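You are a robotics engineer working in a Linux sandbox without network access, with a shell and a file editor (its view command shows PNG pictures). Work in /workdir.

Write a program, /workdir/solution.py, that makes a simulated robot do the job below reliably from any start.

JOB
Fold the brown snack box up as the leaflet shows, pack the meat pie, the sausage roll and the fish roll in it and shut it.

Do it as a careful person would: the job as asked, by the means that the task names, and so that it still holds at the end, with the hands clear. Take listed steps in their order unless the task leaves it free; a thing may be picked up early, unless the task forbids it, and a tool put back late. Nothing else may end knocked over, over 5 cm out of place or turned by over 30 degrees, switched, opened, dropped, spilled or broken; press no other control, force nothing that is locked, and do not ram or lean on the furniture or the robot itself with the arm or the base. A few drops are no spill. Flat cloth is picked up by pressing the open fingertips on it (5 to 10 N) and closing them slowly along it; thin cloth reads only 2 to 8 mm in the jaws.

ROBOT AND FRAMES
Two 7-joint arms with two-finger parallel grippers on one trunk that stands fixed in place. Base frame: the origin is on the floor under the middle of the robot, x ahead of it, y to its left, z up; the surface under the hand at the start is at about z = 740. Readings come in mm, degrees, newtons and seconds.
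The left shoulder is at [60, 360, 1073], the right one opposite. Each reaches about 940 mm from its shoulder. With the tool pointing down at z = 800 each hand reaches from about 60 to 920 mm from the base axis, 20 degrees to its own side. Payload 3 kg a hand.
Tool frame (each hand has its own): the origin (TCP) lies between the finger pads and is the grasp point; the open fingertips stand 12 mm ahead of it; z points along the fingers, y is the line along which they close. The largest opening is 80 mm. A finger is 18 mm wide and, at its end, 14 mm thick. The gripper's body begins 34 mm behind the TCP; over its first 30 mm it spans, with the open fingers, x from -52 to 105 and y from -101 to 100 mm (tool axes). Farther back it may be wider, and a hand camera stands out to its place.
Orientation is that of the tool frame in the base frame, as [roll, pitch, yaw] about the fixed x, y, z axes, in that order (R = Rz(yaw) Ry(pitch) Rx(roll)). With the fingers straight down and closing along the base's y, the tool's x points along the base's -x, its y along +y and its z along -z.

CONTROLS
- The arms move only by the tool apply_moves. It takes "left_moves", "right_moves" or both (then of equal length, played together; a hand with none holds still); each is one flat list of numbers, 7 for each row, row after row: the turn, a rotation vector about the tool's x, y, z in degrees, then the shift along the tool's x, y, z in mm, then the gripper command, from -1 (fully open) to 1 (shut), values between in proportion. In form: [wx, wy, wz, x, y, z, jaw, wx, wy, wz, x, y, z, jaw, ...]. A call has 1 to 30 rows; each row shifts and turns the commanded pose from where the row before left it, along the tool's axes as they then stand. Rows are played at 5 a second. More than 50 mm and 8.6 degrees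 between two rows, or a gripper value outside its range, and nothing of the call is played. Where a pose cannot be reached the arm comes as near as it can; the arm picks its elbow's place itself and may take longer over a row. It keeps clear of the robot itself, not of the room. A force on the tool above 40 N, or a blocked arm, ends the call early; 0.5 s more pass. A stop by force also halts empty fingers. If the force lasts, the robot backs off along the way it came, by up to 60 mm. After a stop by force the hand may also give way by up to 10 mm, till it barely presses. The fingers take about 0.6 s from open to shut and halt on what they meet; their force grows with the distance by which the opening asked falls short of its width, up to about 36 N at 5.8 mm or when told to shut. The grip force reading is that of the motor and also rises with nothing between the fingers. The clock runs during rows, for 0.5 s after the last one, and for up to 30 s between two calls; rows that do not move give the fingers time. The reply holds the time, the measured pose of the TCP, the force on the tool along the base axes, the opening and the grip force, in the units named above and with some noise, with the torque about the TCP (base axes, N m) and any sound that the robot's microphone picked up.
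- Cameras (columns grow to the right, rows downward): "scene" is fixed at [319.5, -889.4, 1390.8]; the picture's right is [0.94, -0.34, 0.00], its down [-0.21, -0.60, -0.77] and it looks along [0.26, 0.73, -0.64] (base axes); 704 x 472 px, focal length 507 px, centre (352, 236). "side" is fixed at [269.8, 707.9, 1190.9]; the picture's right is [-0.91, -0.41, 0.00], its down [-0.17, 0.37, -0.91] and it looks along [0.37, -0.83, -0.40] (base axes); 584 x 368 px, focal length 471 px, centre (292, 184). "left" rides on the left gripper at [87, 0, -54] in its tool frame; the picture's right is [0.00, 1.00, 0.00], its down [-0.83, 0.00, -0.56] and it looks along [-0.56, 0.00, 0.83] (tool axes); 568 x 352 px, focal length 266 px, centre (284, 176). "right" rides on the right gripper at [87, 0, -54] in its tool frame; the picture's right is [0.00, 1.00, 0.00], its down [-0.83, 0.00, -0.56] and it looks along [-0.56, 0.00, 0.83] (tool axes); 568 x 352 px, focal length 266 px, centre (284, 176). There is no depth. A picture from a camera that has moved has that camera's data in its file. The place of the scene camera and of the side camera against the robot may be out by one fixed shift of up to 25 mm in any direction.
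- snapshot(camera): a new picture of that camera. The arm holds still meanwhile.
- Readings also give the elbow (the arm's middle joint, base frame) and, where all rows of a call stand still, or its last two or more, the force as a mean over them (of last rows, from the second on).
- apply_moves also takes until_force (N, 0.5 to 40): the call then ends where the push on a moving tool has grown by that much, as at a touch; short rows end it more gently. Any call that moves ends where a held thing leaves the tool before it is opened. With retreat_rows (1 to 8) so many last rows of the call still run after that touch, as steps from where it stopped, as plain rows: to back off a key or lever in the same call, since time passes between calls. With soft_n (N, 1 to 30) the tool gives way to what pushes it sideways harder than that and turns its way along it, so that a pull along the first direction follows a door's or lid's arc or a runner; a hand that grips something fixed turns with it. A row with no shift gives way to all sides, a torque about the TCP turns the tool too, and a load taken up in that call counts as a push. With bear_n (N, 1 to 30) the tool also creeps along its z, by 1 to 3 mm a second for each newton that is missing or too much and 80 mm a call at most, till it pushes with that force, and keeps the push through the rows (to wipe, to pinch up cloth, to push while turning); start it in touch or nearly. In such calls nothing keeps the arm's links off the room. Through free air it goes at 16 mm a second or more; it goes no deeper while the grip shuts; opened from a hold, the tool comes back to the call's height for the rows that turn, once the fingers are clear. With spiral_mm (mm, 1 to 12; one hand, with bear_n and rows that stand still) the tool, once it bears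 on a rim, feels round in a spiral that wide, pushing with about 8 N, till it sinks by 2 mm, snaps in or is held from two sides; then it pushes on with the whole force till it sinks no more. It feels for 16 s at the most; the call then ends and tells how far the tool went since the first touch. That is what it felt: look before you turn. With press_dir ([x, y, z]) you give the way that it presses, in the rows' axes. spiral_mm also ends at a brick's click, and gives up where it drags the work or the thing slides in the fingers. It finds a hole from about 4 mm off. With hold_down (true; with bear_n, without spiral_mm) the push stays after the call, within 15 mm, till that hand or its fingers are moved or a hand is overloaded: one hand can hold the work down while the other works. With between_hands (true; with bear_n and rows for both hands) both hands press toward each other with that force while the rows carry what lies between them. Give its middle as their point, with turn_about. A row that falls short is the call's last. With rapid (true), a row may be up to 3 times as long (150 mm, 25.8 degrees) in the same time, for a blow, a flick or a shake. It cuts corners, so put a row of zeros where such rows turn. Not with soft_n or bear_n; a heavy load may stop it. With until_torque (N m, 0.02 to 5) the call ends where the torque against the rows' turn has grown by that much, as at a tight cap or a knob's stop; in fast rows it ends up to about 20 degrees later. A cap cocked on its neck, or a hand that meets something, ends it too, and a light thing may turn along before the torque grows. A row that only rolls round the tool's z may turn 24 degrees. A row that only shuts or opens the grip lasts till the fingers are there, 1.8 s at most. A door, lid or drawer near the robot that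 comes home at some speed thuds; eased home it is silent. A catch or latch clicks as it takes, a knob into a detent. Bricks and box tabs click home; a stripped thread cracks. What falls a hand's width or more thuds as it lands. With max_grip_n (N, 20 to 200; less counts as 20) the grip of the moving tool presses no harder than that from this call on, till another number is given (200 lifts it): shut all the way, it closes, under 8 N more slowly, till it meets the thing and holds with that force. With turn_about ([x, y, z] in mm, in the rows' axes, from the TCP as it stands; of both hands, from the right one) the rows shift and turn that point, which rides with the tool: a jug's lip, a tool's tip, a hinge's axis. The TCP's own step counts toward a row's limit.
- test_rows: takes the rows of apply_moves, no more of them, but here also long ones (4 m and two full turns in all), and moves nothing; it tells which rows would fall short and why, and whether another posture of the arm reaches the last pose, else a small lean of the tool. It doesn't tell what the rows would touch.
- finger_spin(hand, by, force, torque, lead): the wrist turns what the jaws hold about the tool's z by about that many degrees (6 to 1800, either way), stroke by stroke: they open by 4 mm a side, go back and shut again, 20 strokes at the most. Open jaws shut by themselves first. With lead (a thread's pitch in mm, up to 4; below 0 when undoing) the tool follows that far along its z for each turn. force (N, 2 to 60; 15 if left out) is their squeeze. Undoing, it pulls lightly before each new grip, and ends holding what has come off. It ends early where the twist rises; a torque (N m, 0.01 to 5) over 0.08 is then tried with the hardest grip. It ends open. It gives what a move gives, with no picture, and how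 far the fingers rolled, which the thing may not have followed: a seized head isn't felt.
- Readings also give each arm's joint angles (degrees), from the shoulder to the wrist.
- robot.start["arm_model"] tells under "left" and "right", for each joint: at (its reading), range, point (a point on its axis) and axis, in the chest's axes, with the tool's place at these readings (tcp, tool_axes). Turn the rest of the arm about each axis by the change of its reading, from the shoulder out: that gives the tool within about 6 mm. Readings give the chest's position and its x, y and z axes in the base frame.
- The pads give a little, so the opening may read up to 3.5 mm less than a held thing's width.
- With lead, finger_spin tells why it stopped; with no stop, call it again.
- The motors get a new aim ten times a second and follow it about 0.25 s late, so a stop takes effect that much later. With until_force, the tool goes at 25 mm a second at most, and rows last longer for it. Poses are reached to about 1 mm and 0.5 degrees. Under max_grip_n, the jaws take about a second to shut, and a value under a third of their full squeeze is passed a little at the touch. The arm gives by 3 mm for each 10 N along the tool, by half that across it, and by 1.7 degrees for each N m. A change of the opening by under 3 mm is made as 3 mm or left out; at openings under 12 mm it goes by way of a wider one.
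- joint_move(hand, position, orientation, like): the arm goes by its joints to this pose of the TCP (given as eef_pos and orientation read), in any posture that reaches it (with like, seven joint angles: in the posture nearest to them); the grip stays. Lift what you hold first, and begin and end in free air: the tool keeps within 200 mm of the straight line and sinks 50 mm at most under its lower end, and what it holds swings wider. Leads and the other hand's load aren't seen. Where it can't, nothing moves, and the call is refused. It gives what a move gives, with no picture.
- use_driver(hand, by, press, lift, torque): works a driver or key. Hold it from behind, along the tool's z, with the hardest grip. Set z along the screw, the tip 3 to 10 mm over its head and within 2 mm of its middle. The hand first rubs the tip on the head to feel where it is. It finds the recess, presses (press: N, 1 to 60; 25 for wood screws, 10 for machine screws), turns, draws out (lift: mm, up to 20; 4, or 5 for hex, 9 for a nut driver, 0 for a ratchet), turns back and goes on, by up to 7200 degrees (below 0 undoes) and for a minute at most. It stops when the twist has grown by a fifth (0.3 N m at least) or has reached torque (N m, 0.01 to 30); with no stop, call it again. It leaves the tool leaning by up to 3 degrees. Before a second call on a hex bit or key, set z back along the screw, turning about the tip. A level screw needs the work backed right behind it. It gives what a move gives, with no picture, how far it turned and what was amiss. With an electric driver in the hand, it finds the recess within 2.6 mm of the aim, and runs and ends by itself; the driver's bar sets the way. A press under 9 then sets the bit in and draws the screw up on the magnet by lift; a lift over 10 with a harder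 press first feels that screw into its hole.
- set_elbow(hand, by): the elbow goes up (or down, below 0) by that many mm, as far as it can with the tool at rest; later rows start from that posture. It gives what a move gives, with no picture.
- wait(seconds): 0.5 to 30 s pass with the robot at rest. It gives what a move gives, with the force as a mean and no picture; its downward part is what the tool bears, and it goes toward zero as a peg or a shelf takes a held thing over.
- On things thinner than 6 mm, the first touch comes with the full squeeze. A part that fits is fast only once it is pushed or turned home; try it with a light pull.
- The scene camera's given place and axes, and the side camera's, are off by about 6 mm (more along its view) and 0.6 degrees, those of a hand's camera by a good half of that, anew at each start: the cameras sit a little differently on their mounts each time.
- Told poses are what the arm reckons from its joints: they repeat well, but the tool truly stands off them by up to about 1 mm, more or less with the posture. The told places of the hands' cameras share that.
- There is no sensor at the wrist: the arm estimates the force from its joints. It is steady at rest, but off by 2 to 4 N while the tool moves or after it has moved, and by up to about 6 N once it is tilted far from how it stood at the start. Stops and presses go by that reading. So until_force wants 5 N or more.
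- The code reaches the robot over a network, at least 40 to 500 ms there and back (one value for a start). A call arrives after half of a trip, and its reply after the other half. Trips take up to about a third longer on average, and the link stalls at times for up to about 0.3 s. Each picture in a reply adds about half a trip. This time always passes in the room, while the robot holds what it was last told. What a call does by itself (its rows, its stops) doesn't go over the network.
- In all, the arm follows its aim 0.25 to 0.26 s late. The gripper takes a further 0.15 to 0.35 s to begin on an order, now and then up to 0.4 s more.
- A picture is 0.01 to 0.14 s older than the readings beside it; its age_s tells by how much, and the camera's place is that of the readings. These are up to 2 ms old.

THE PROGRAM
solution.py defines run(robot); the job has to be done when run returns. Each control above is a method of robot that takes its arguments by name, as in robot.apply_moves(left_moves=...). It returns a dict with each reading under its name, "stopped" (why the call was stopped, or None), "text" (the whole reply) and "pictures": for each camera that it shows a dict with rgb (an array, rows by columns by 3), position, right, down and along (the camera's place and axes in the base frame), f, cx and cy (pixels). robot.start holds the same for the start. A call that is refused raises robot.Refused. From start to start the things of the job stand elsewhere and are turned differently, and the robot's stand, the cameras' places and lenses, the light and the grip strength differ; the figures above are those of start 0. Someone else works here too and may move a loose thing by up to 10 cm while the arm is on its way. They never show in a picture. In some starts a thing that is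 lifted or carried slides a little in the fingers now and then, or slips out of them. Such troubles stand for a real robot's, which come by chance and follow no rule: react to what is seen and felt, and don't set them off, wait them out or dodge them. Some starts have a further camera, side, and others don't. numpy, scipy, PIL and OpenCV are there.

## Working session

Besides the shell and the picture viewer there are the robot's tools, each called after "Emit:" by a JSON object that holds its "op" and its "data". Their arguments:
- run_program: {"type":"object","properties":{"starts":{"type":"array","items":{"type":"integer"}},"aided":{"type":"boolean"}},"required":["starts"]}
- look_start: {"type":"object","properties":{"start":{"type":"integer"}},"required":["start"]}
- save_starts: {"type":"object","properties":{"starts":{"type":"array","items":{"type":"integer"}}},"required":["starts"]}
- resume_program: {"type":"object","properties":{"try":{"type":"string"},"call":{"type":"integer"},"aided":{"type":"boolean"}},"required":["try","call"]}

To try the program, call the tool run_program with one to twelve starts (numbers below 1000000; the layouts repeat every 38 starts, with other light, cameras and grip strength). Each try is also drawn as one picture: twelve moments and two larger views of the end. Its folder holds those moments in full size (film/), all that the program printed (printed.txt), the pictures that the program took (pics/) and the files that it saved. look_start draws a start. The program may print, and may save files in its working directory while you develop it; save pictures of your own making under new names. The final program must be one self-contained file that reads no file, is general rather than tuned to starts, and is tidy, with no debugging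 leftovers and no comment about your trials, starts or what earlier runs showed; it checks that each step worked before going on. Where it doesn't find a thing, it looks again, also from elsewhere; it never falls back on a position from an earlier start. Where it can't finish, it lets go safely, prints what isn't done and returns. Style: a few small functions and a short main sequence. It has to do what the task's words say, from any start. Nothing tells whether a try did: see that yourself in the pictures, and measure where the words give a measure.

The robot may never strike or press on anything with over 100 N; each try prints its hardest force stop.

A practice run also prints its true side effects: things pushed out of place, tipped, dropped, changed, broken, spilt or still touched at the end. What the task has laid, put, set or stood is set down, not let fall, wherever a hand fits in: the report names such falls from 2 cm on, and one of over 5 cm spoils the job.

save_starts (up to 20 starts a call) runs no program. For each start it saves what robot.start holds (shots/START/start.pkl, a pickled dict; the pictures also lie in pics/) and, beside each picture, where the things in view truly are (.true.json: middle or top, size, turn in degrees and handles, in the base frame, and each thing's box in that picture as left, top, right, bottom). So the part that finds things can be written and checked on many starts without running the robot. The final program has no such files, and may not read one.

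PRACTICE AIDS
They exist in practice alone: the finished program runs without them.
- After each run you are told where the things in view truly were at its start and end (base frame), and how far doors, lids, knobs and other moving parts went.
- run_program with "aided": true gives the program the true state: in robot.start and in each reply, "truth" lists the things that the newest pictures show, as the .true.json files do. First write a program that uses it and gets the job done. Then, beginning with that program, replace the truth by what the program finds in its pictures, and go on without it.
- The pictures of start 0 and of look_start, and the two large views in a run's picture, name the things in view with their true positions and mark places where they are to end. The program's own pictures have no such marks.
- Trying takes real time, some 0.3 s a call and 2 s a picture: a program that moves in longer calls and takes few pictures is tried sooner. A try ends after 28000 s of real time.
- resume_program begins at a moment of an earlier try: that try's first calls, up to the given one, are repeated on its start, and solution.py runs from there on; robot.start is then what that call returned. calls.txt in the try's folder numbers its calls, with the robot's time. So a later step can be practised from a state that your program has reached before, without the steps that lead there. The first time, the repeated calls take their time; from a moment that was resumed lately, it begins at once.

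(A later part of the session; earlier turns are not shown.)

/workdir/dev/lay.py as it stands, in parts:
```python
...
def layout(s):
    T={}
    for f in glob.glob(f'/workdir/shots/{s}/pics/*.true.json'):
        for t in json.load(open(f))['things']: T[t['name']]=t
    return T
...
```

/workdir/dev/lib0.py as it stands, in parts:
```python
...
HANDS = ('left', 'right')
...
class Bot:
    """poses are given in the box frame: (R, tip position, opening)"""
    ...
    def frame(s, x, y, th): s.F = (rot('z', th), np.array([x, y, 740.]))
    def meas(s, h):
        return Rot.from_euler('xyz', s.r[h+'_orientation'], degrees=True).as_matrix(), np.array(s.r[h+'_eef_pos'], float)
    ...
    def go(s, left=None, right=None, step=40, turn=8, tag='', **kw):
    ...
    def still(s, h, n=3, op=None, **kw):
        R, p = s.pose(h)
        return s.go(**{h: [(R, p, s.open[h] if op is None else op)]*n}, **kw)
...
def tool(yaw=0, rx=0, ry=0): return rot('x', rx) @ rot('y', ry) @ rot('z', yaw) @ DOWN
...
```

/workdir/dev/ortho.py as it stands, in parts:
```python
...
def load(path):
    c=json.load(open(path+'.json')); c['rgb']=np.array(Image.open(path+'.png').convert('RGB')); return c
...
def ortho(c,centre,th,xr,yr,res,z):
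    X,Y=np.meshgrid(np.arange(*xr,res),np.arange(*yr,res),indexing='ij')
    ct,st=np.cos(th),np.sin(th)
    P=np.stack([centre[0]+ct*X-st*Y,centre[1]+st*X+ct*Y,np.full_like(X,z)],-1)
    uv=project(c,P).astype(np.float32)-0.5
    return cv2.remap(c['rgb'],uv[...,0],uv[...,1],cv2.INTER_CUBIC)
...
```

View /workdir/runs/080_start18/film.png

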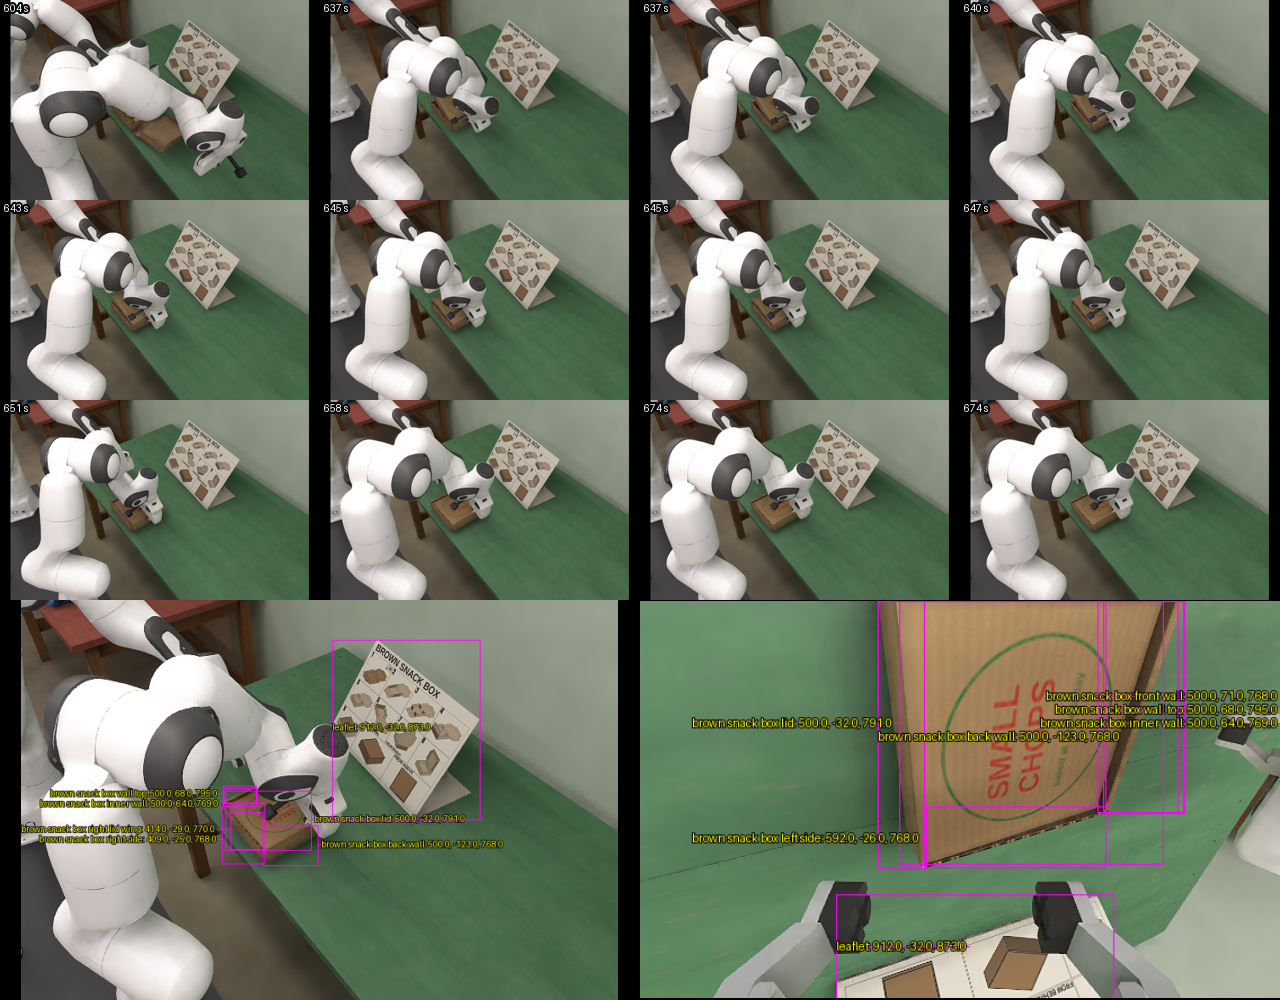

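```bash
cd /workdir; cat dev/lay.py | head -40; cat dev/edge.py | head -50; cat dev/ortho.py
```

```text
import json,glob,numpy as np,cv2
from PIL import Image
def R(d): d=np.radians(d); return np.array([[np.cos(d),-np.sin(d)],[np.sin(d),np.cos(d)]])
half=np.array([(0,212),(88,209),(91,152),(143,152),(144.7,-152),(88,-152),(130,-205),(130,-308),(81,-332),(71,-377),(0,-377)])
out=np.vstack([half,half[::-1]*[-1,1]])
def layout(s):
    T={}
    for f in glob.glob(f'/workdir/shots/{s}/pics/*.true.json'):
        for t in json.load(open(f))['things']: T[t['name']]=t
    return T
if __name__=='__main__':
    sc=0.2; W=int(1200*sc); H=int(800*sc)
    big=np.full((H*6,W*7,3),255,np.uint8)
    for s in range(38):
        T=layout(s); im=np.full((H,W,3),235,np.uint8)
        def px(P): P=np.array(P); return np.stack([(450-P[:,1])*sc,(1100-P[:,0])*sc],1).astype(np.int32)
        B=T['brown snack box']
        cv2.fillPoly(im,[px(out@R(B['yaw']-180).T+B['centre'][:2])],(190,150,100))
        cv2.polylines(im,[px(out+[550,-100])],True,(0,0,255))
        for n,c in (('meat pie',(220,180,0)),('sausage roll',(200,60,0)),('fish roll',(0,150,0)),('leaflet',(90,90,90))):
            if n in T:
                t=T[n]; q=np.array([(1,1),(1,-1),(-1,-1),(-1,1)])*np.array(t['size'][:2])/2
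                cv2.fillPoly(im,[px(q@R(t['yaw']).T+t['centre'][:2])],c)
        cv2.putText(im,str(s),(2,14),0,0.5,(0,0,0)); cv2.rectangle(im,(0,0),(W-1,H-1),(0,0,0))
        big[(s//7)*H:(s//7+1)*H,(s%7)*W:(s%7+1)*W]=im
    Image.fromarray(big).save('/workdir/dev/t.png')
import sys; sys.path.insert(0,'/workdir/dev')
from ortho import *
ims=[]
for s in map(int,sys.argv[1:]):
    row=[]
    for cam in ('scene','left','right'):
        c=load(f'shots/{s}/pics/000_{cam}')
        im=ortho(c,(0,0),0,(200,1000),(-700,600),2.5,740).copy()
        for x in range(200,1000,100): r=int((x-200)/2.5); cv2.line(im,(0,r),(im.shape[1],r),(255,255,255),1); cv2.putText(im,str(x),(2,r+12),0,0.4,(255,255,0))
        row.append(im)
    ims.append(np.hstack(row))
Image.fromarray(np.vstack(ims)).save('dev/t.png')
import json, numpy as np, cv2
from PIL import Image
def load(path):
    c=json.load(open(path+'.json')); c['rgb']=np.array(Image.open(path+'.png').convert('RGB')); return c
def project(c,P):
    d=P-np.array(c['position'])
    z=d@np.array(c['along'])
    return np.stack([c['cx']+c['f']*(d@np.array(c['right']))/z, c['cy']+c['f']*(d@np.array(c['down']))/z],-1)
def ortho(c,centre,th,xr,yr,res,z):
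    X,Y=np.meshgrid(np.arange(*xr,res),np.arange(*yr,res),indexing='ij')
    ct,st=np.cos(th),np.sin(th)
    P=np.stack([centre[0]+ct*X-st*Y,centre[1]+st*X+ct*Y,np.full_like(X,z)],-1)
    uv=project(c,P).astype(np.float32)-0.5
    return cv2.remap(c['rgb'],uv[...,0],uv[...,1],cv2.INTER_CUBIC)
if __name__=='__main__':
    for n,yr in (('014',(-400,240)),('016',(-20,240)),('018',(-260,60)),('021',(-400,-100))):
        c=load(f'runs/003_start0/pics/{n}_right')
        res=0.4 if n=='014' else 0.25
        xr=(-160,160)
        im=ortho(c,(600.4,-181),np.radians(-4.5),xr,yr,res,742.8).copy()
        for x in range(-160,160,20):
            r=int((x-xr[0])/res); cv2.line(im,(0,r),(im.shape[1],r),(255,255,255),1) if x%100==0 else cv2.line(im,(0,r),(15,r),(255,255,255),1); cv2.putText(im,str(x),(16,r),0,0.45,(255,255,0))
        for y in range(yr[0],yr[1],20):
            r=int((y-yr[0])/res); cv2.line(im,(r,0),(r,im.shape[0]),(255,255,255),1) if y%100==0 else cv2.line(im,(r,0),(r,15),(255,255,255),1); cv2.putText(im,str(y),(r,28),0,0.4,(255,255,0))
        Image.fromarray(im).save(f'dev/o{n}.png')
```

```bash
cd /workdir; python dev/lay.py; python - <<'E'
import sys; sys.path.insert(0,'dev')
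from lay import *
for s in range(38):
    T=layout(s); B=T['brown snack box']; L=T.get('leaflet')
    print(s, [int(v) for v in B['centre'][:2]], int((B['yaw'])%360-180), 'L', ([int(v) for v in L['centre'][:2]], int(L['yaw']+90)) if L else None, [[int(v) for v in T[n]['centre'][:2]] for n in ('meat pie','sausage roll','fish roll')])
E
```

```text
0 [600, -181] -5 L None [[554, 151], [784, 65], [585, 277]]
1 [583, -241] -18 L None [[474, 44], [513, 185], [736, 164]]
2 [560, -159] -6 L None [[473, 98], [793, 120], [678, 133]]
3 [597, -207] -8 L None [[464, 80], [567, 79], [693, 67]]
4 [623, -110] -31 L None [[535, 237], [632, 382], [744, 303]]
5 [650, 5] -31 L None [[466, 334], [494, 210], [610, 278]]
6 [640, -184] -4 L None [[544, 131], [818, 57], [671, 144]]
7 [631, -149] 17 L None [[576, 155], [727, 256], [499, 311]]
8 [568, -195] 28 L None [[491, 98], [575, 204], [705, 138]]
9 [593, -34] 4 L ([952, -94], -7) [[476, 369], [702, 378], [612, 264]]
10 [720, -16] 7 L None [[531, 339], [646, 388], [711, 264]]
11 [520, -19] 2 L ([939, -87], -16) [[501, 292], [424, 291], [641, 339]]
12 [613, -153] 6 L None [[454, 244], [486, 114], [667, 193]]
13 [584, -54] -9 L None [[467, 284], [567, 266], [698, 270]]
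14 [586, 43] 13 L ([929, -166], 1) [[464, 327], [797, 150], [763, 258]]
15 [532, -201] 10 L None [[559, 133], [740, 98], [641, 284]]
16 [600, -291] -2 L None [[760, 27], [566, 8], [707, 197]]
17 [584, -113] -17 L None [[547, 321], [689, 279], [808, 342]]
18 [546, -108] 0 L None [[449, 214], [597, 192], [654, 291]]
19 [621, -155] 12 L None [[458, 115], [567, 246], [707, 188]]
20 [594, -205] 5 L None [[483, 105], [634, 150], [641, 279]]
21 [662, -133] 7 L None [[467, 172], [626, 305], [715, 173]]
22 [562, -247] 0 L None [[485, 56], [729, 5], [621, 63]]
23 [655, -108] -29 L None [[614, 199], [795, 225], [564, 325]]
24 [636, -60] -19 L None [[486, 327], [681, 254], [660, 190]]
25 [573, -126] -12 L None [[456, 385], [829, 206], [683, 300]]
26 [670, -176] 15 L None [[525, 190], [664, 201], [816, 130]]
27 [569, -95] 30 L ([941, -103], 7) [[422, 224], [735, 234], [578, 320]]
28 [732, -231] -1 L None [[587, 100], [857, 64], [722, 290]]
29 [593, -100] -7 L None [[458, 222], [760, 309], [605, 231]]
30 [655, -61] -16 L ([973, -109], 7) [[545, 237], [669, 377], [747, 256]]
31 [652, -130] -1 L None [[750, 296], [712, 181], [858, 128]]
32 [623, -52] -19 L None [[577, 299], [705, 234], [837, 307]]
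33 [588, -87] -11 L None [[520, 227], [639, 335], [665, 182]]
34 [677, -123] 16 L None [[612, 270], [723, 307], [796, 133]]
35 [633, -260] -33 L None [[568, 111], [712, 93], [839, 12]]
36 [660, -168] -17 L None [[511, 125], [654, 133], [752, 389]]
37 [641, -150] 1 L None [[549, 197], [677, 166], [824, 169]]
```

View /workdir/dev/t.png

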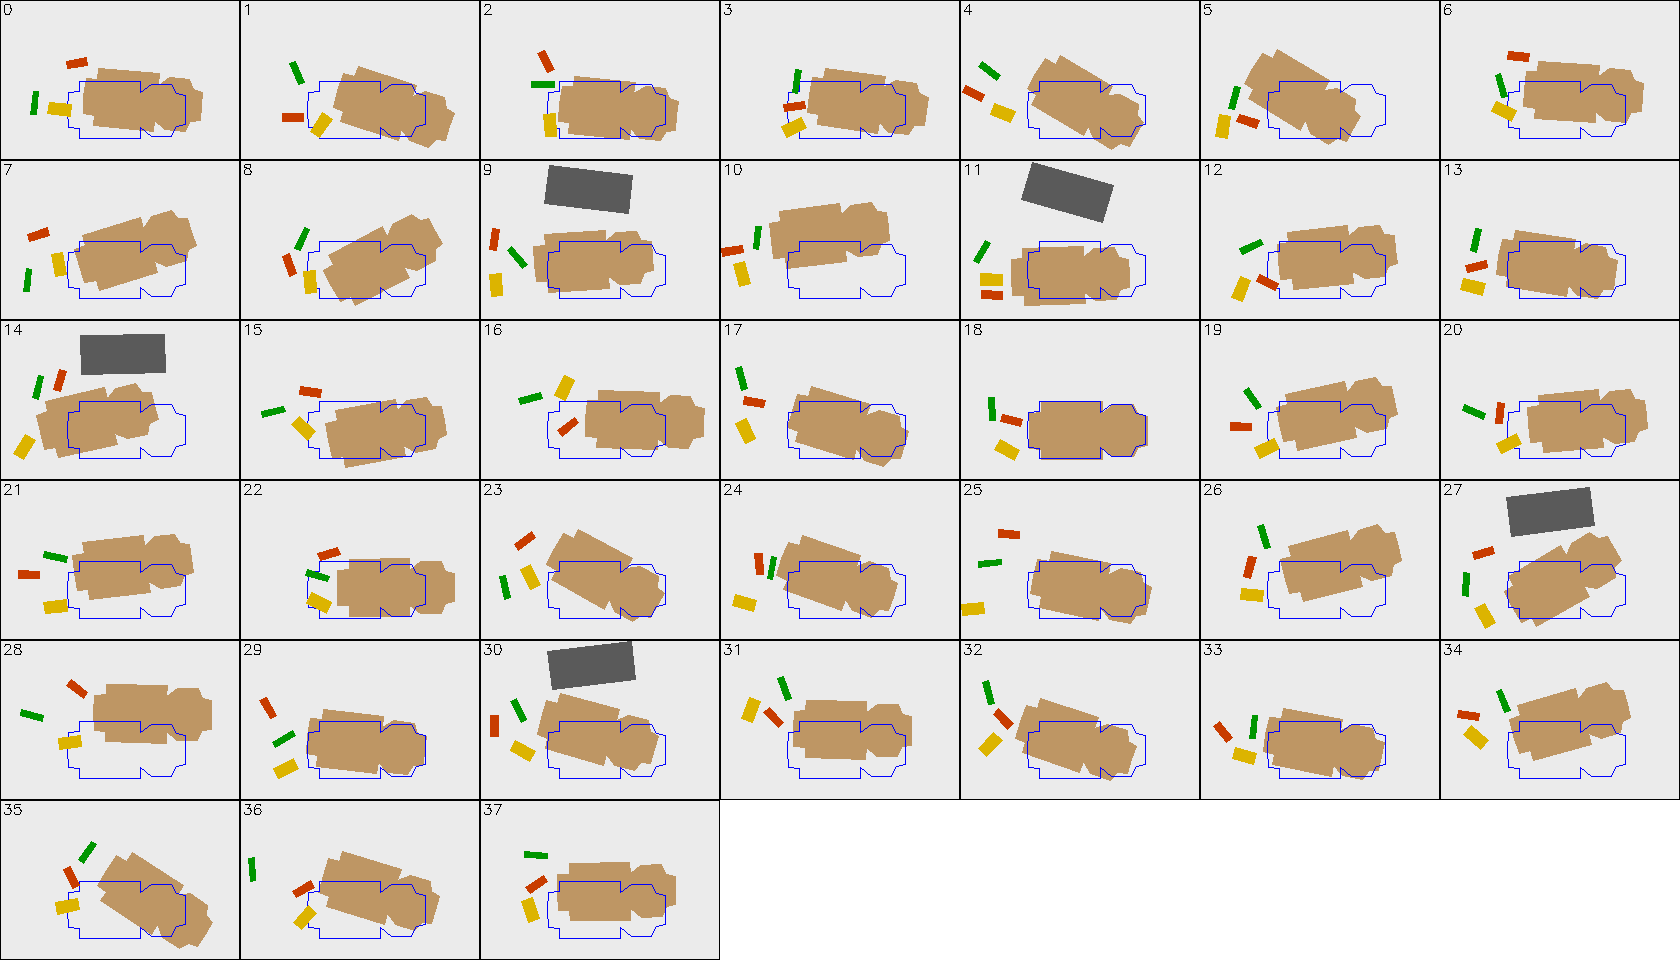

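```bash
cd /workdir; python - <<'E'
import sys; sys.path.insert(0,'dev')
from ortho import *
ims=[cv2.resize(np.array(Image.open(f'shots/{s}/pics/000_scene.png').convert('RGB')),(440,295),interpolation=cv2.INTER_AREA) for s in (10,26,28,34,7,8,35,5,31,4,23,21)]
Image.fromarray(np.vstack([np.hstack(ims[i:i+4]) for i in (0,4,8)])).save('dev/t.png')
E
```

```text
(no output)
```

View /workdir/dev/t.png

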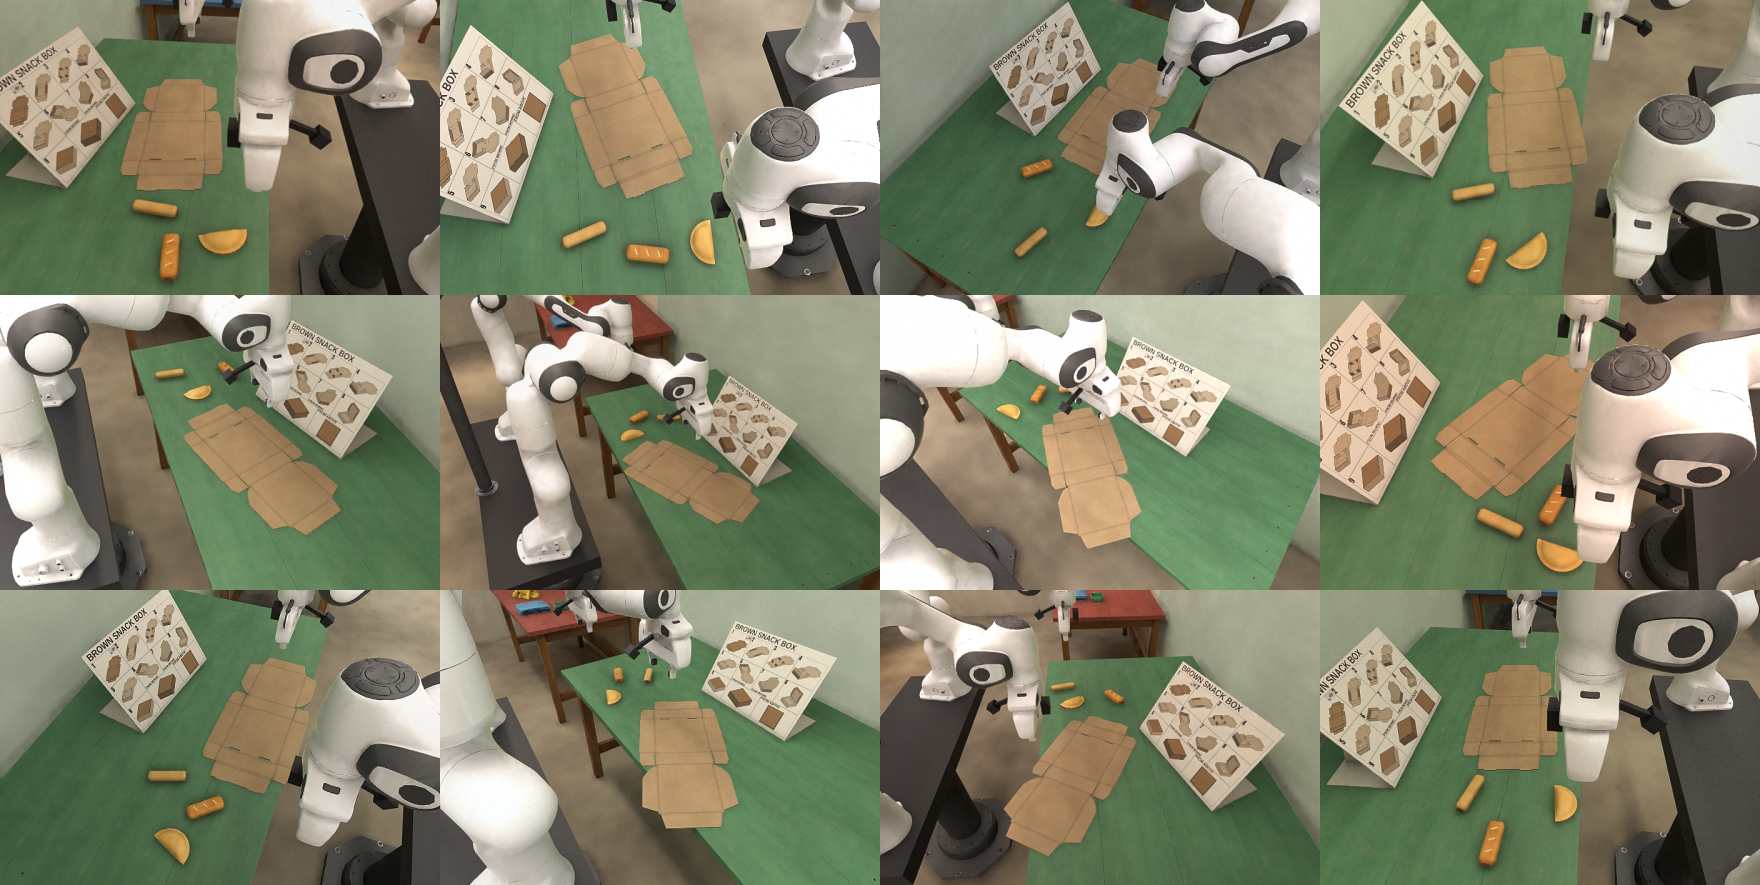

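```bash
cd /workdir; cat > dev/edge2.py <<'E'
import sys; sys.path.insert(0,'/workdir/dev')
from ortho import *
from lay import layout
import os
rows=[]
for s in range(38):
    acc=None
    ims=[]
    for cam in ('scene','side','left','right'):
        if not os.path.exists(f'shots/{s}/pics/000_{cam}.png'): continue
        c=load(f'shots/{s}/pics/000_{cam}')
        im=ortho(c,(0,0),0,(250,1250),(-800,700),6,740).astype(float)
        X,Y=np.meshgrid(np.arange(250,1250,6),np.arange(-800,700,6),indexing='ij')
        front=(np.stack([X,Y,X*0+740],-1)-c['position'])@np.array(c['along'])>0
        g=((im[...,1]-im[...,0])/(im.sum(-1)+1)>0.07)&front
        acc=g if acc is None else acc|g
        if cam=='scene': base=im
    xs=np.where(acc.sum(1)>25)[0]; ys=np.where(acc.sum(0)>25)[0]
    B=layout(s)['brown snack box']
    print(s,'edge',250+6*xs[0],'far',250+6*xs[-1],'y',-800+6*ys[0],-800+6*ys[-1],'box',B['centre'][:2],B['yaw']%360-180, 'gap',B['centre'][0]-250-6*xs[0])
    im=base.astype(np.uint8)[::-1,::-1].copy()
    for x in (400,600,800): cv2.line(im,(0,int((1250-x)/6)),(250,int((1250-x)/6)),(255,0,0))
    cv2.putText(im,str(s),(2,14),0,0.5,(255,255,0)); rows.append(im)
rows+= [rows[0]*0]*4
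Image.fromarray(np.vstack([np.hstack(rows[i:i+7]) for i in range(0,42,7)])).save('dev/t.png')
E
python dev/edge2.py
```

```text
0 edge 394 far 1192 y -800 496 box [600.0, -181.0] -5.0 gap 206.0
1 edge 436 far 1246 y -800 442 box [583.0, -241.0] -18.0 gap 147.0
2 edge 382 far 1192 y -800 544 box [560.0, -159.0] -6.0 gap 178.0
3 edge 352 far 1174 y -800 472 box [597.0, -207.0] -8.0 gap 245.0
4 edge 430 far 1246 y -788 640 box [623.0, -110.0] -31.0 gap 193.0
5 edge 376 far 1174 y -734 634 box [650.0, 5.0] -31.0 gap 274.0
6 edge 430 far 1234 y -800 520 box [640.0, -184.0] -4.0 gap 210.0
7 edge 388 far 1180 y -800 568 box [631.0, -149.0] 17.0 gap 243.0
8 edge 370 far 1186 y -800 490 box [568.0, -195.0] 28.0 gap 198.0
9 edge 388 far 1186 y -722 658 box [593.0, -34.0] 4.0 gap 205.0
10 edge 430 far 1222 y -740 646 box [720.0, -16.0] 7.0 gap 290.0
11 edge 364 far 1180 y -776 598 box [520.0, -19.0] 2.0 gap 156.0
12 edge 370 far 1192 y -800 550 box [613.0, -153.0] 6.0 gap 243.0
13 edge 382 far 1174 y -776 616 box [584.0, -54.0] -9.0 gap 202.0
14 edge 340 far 1192 y -794 610 box [586.0, 43.0] 13.0 gap 246.0
15 edge 382 far 1186 y -800 502 box [532.0, -201.0] 10.0 gap 150.0
16 edge 418 far 1240 y -800 460 box [600.0, -291.0] -2.0 gap 182.0
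17 edge 436 far 1246 y -794 604 box [584.0, -113.0] -17.0 gap 148.0
18 edge 358 far 1174 y -788 544 box [546.0, -108.0] 0.0 gap 188.0
19 edge 376 far 1168 y -800 490 box [621.0, -155.0] 12.0 gap 245.0
20 edge 382 far 1198 y -800 586 box [594.0, -205.0] 5.0 gap 212.0
21 edge 424 far 1240 y -800 574 box [662.0, -133.0] 7.0 gap 238.0
22 edge 370 far 1186 y -800 448 box [562.0, -247.0] 0.0 gap 192.0
23 edge 478 far 1246 y -794 616 box [655.0, -108.0] -29.0 gap 177.0
24 edge 400 far 1228 y -782 622 box [636.0, -60.0] -19.0 gap 236.0
25 edge 358 far 1186 y -758 670 box [573.0, -126.0] -12.0 gap 215.0
26 edge 418 far 1228 y -800 490 box [670.0, -176.0] 15.0 gap 252.0
27 edge 376 far 1174 y -734 592 box [569.0, -95.0] 30.0 gap 193.0
28 edge 472 far 1246 y -800 508 box [732.0, -231.0] -1.0 gap 260.0
29 edge 346 far 1174 y -782 640 box [593.0, -100.0] -7.0 gap 247.0
30 edge 454 far 1246 y -746 688 box [655.0, -61.0] -16.0 gap 201.0
31 edge 478 far 1246 y -800 544 box [652.0, -130.0] -1.0 gap 174.0
32 edge 478 far 1246 y -704 676 box [623.0, -52.0] -19.0 gap 145.0
33 edge 424 far 1222 y -800 544 box [588.0, -87.0] -11.0 gap 164.0
34 edge 514 far 1246 y -800 550 box [677.0, -123.0] 16.0 gap 163.0
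35 edge 448 far 1246 y -800 400 box [633.0, -260.0] -33.0 gap 185.0
36 edge 406 far 1222 y -800 598 box [660.0, -168.0] -17.0 gap 254.0
37 edge 412 far 1222 y -800 550 box [641.0, -150.0] 1.0 gap 229.0
```

View /workdir/dev/t.png

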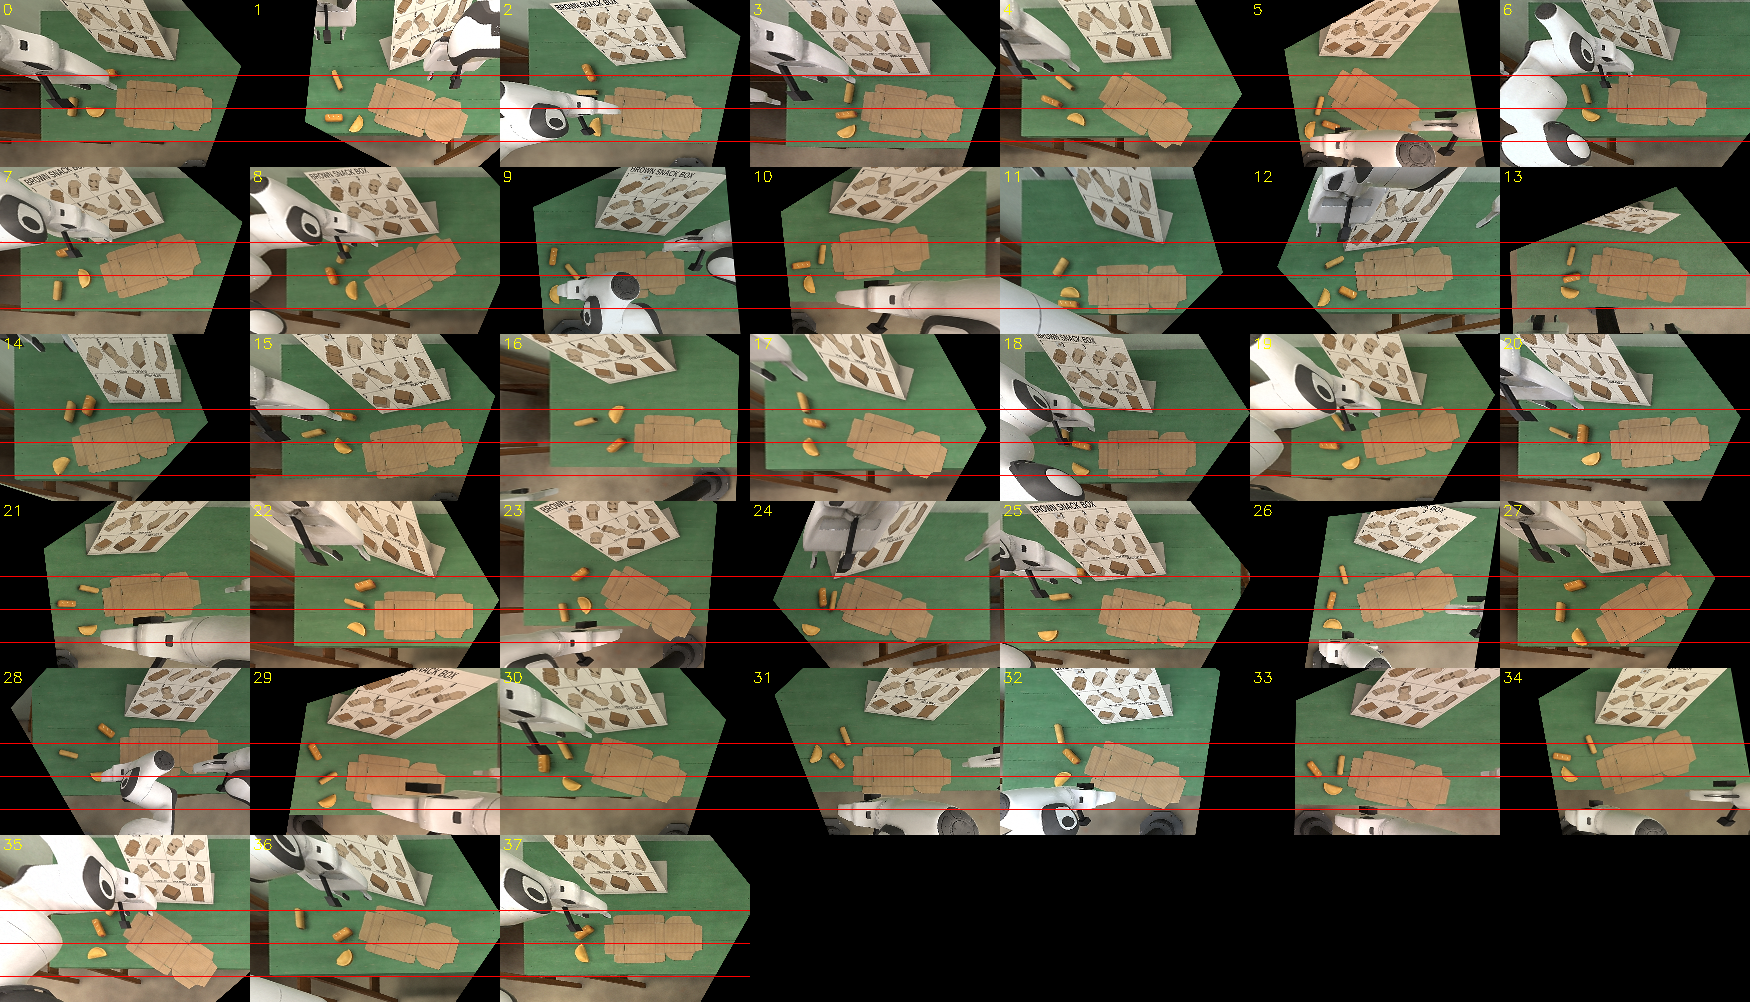

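```bash
cd /workdir; cat > dev/e32.py <<'E'
def run(robot):
    b = Bot(robot); b.frame(0, 0, 0); out = []
    def snap():
        for c in HANDS:
            r = robot.snapshot(camera=c); out.append((c, r['pictures'][c], b.meas(c), r.get('truth')))
        print(b.r['clock'], b.r['left_joint angles'], b.r['right_joint angles'])
    print(robot.snapshot(camera='left').keys())
    b.go(left=(tool(0), [410, 230, 380], 80), right=(tool(0), [410, -230, 380], 80), step=48); snap()
    b.go(left=(tool(-90), [570, 130, 250], 80), right=(tool(90), [570, -380, 250], 80), step=48, turn=8.5); snap()
    b.go(left=(tool(-90), [570, 130, 250], 0), right=(tool(90), [570, -380, 250], 0)); b.still('left', 3); b.still('right', 3)
    print('grip', b.r['left_finger_force'], b.r['right_finger_force'], b.r['left_opening'])
    pickle.dump(out, open('views.pkl', 'wb'))
E
cat dev/lib0.py dev/lib1.py dev/lib2.py dev/e32.py > solution.py
```

```text
(no output)
```

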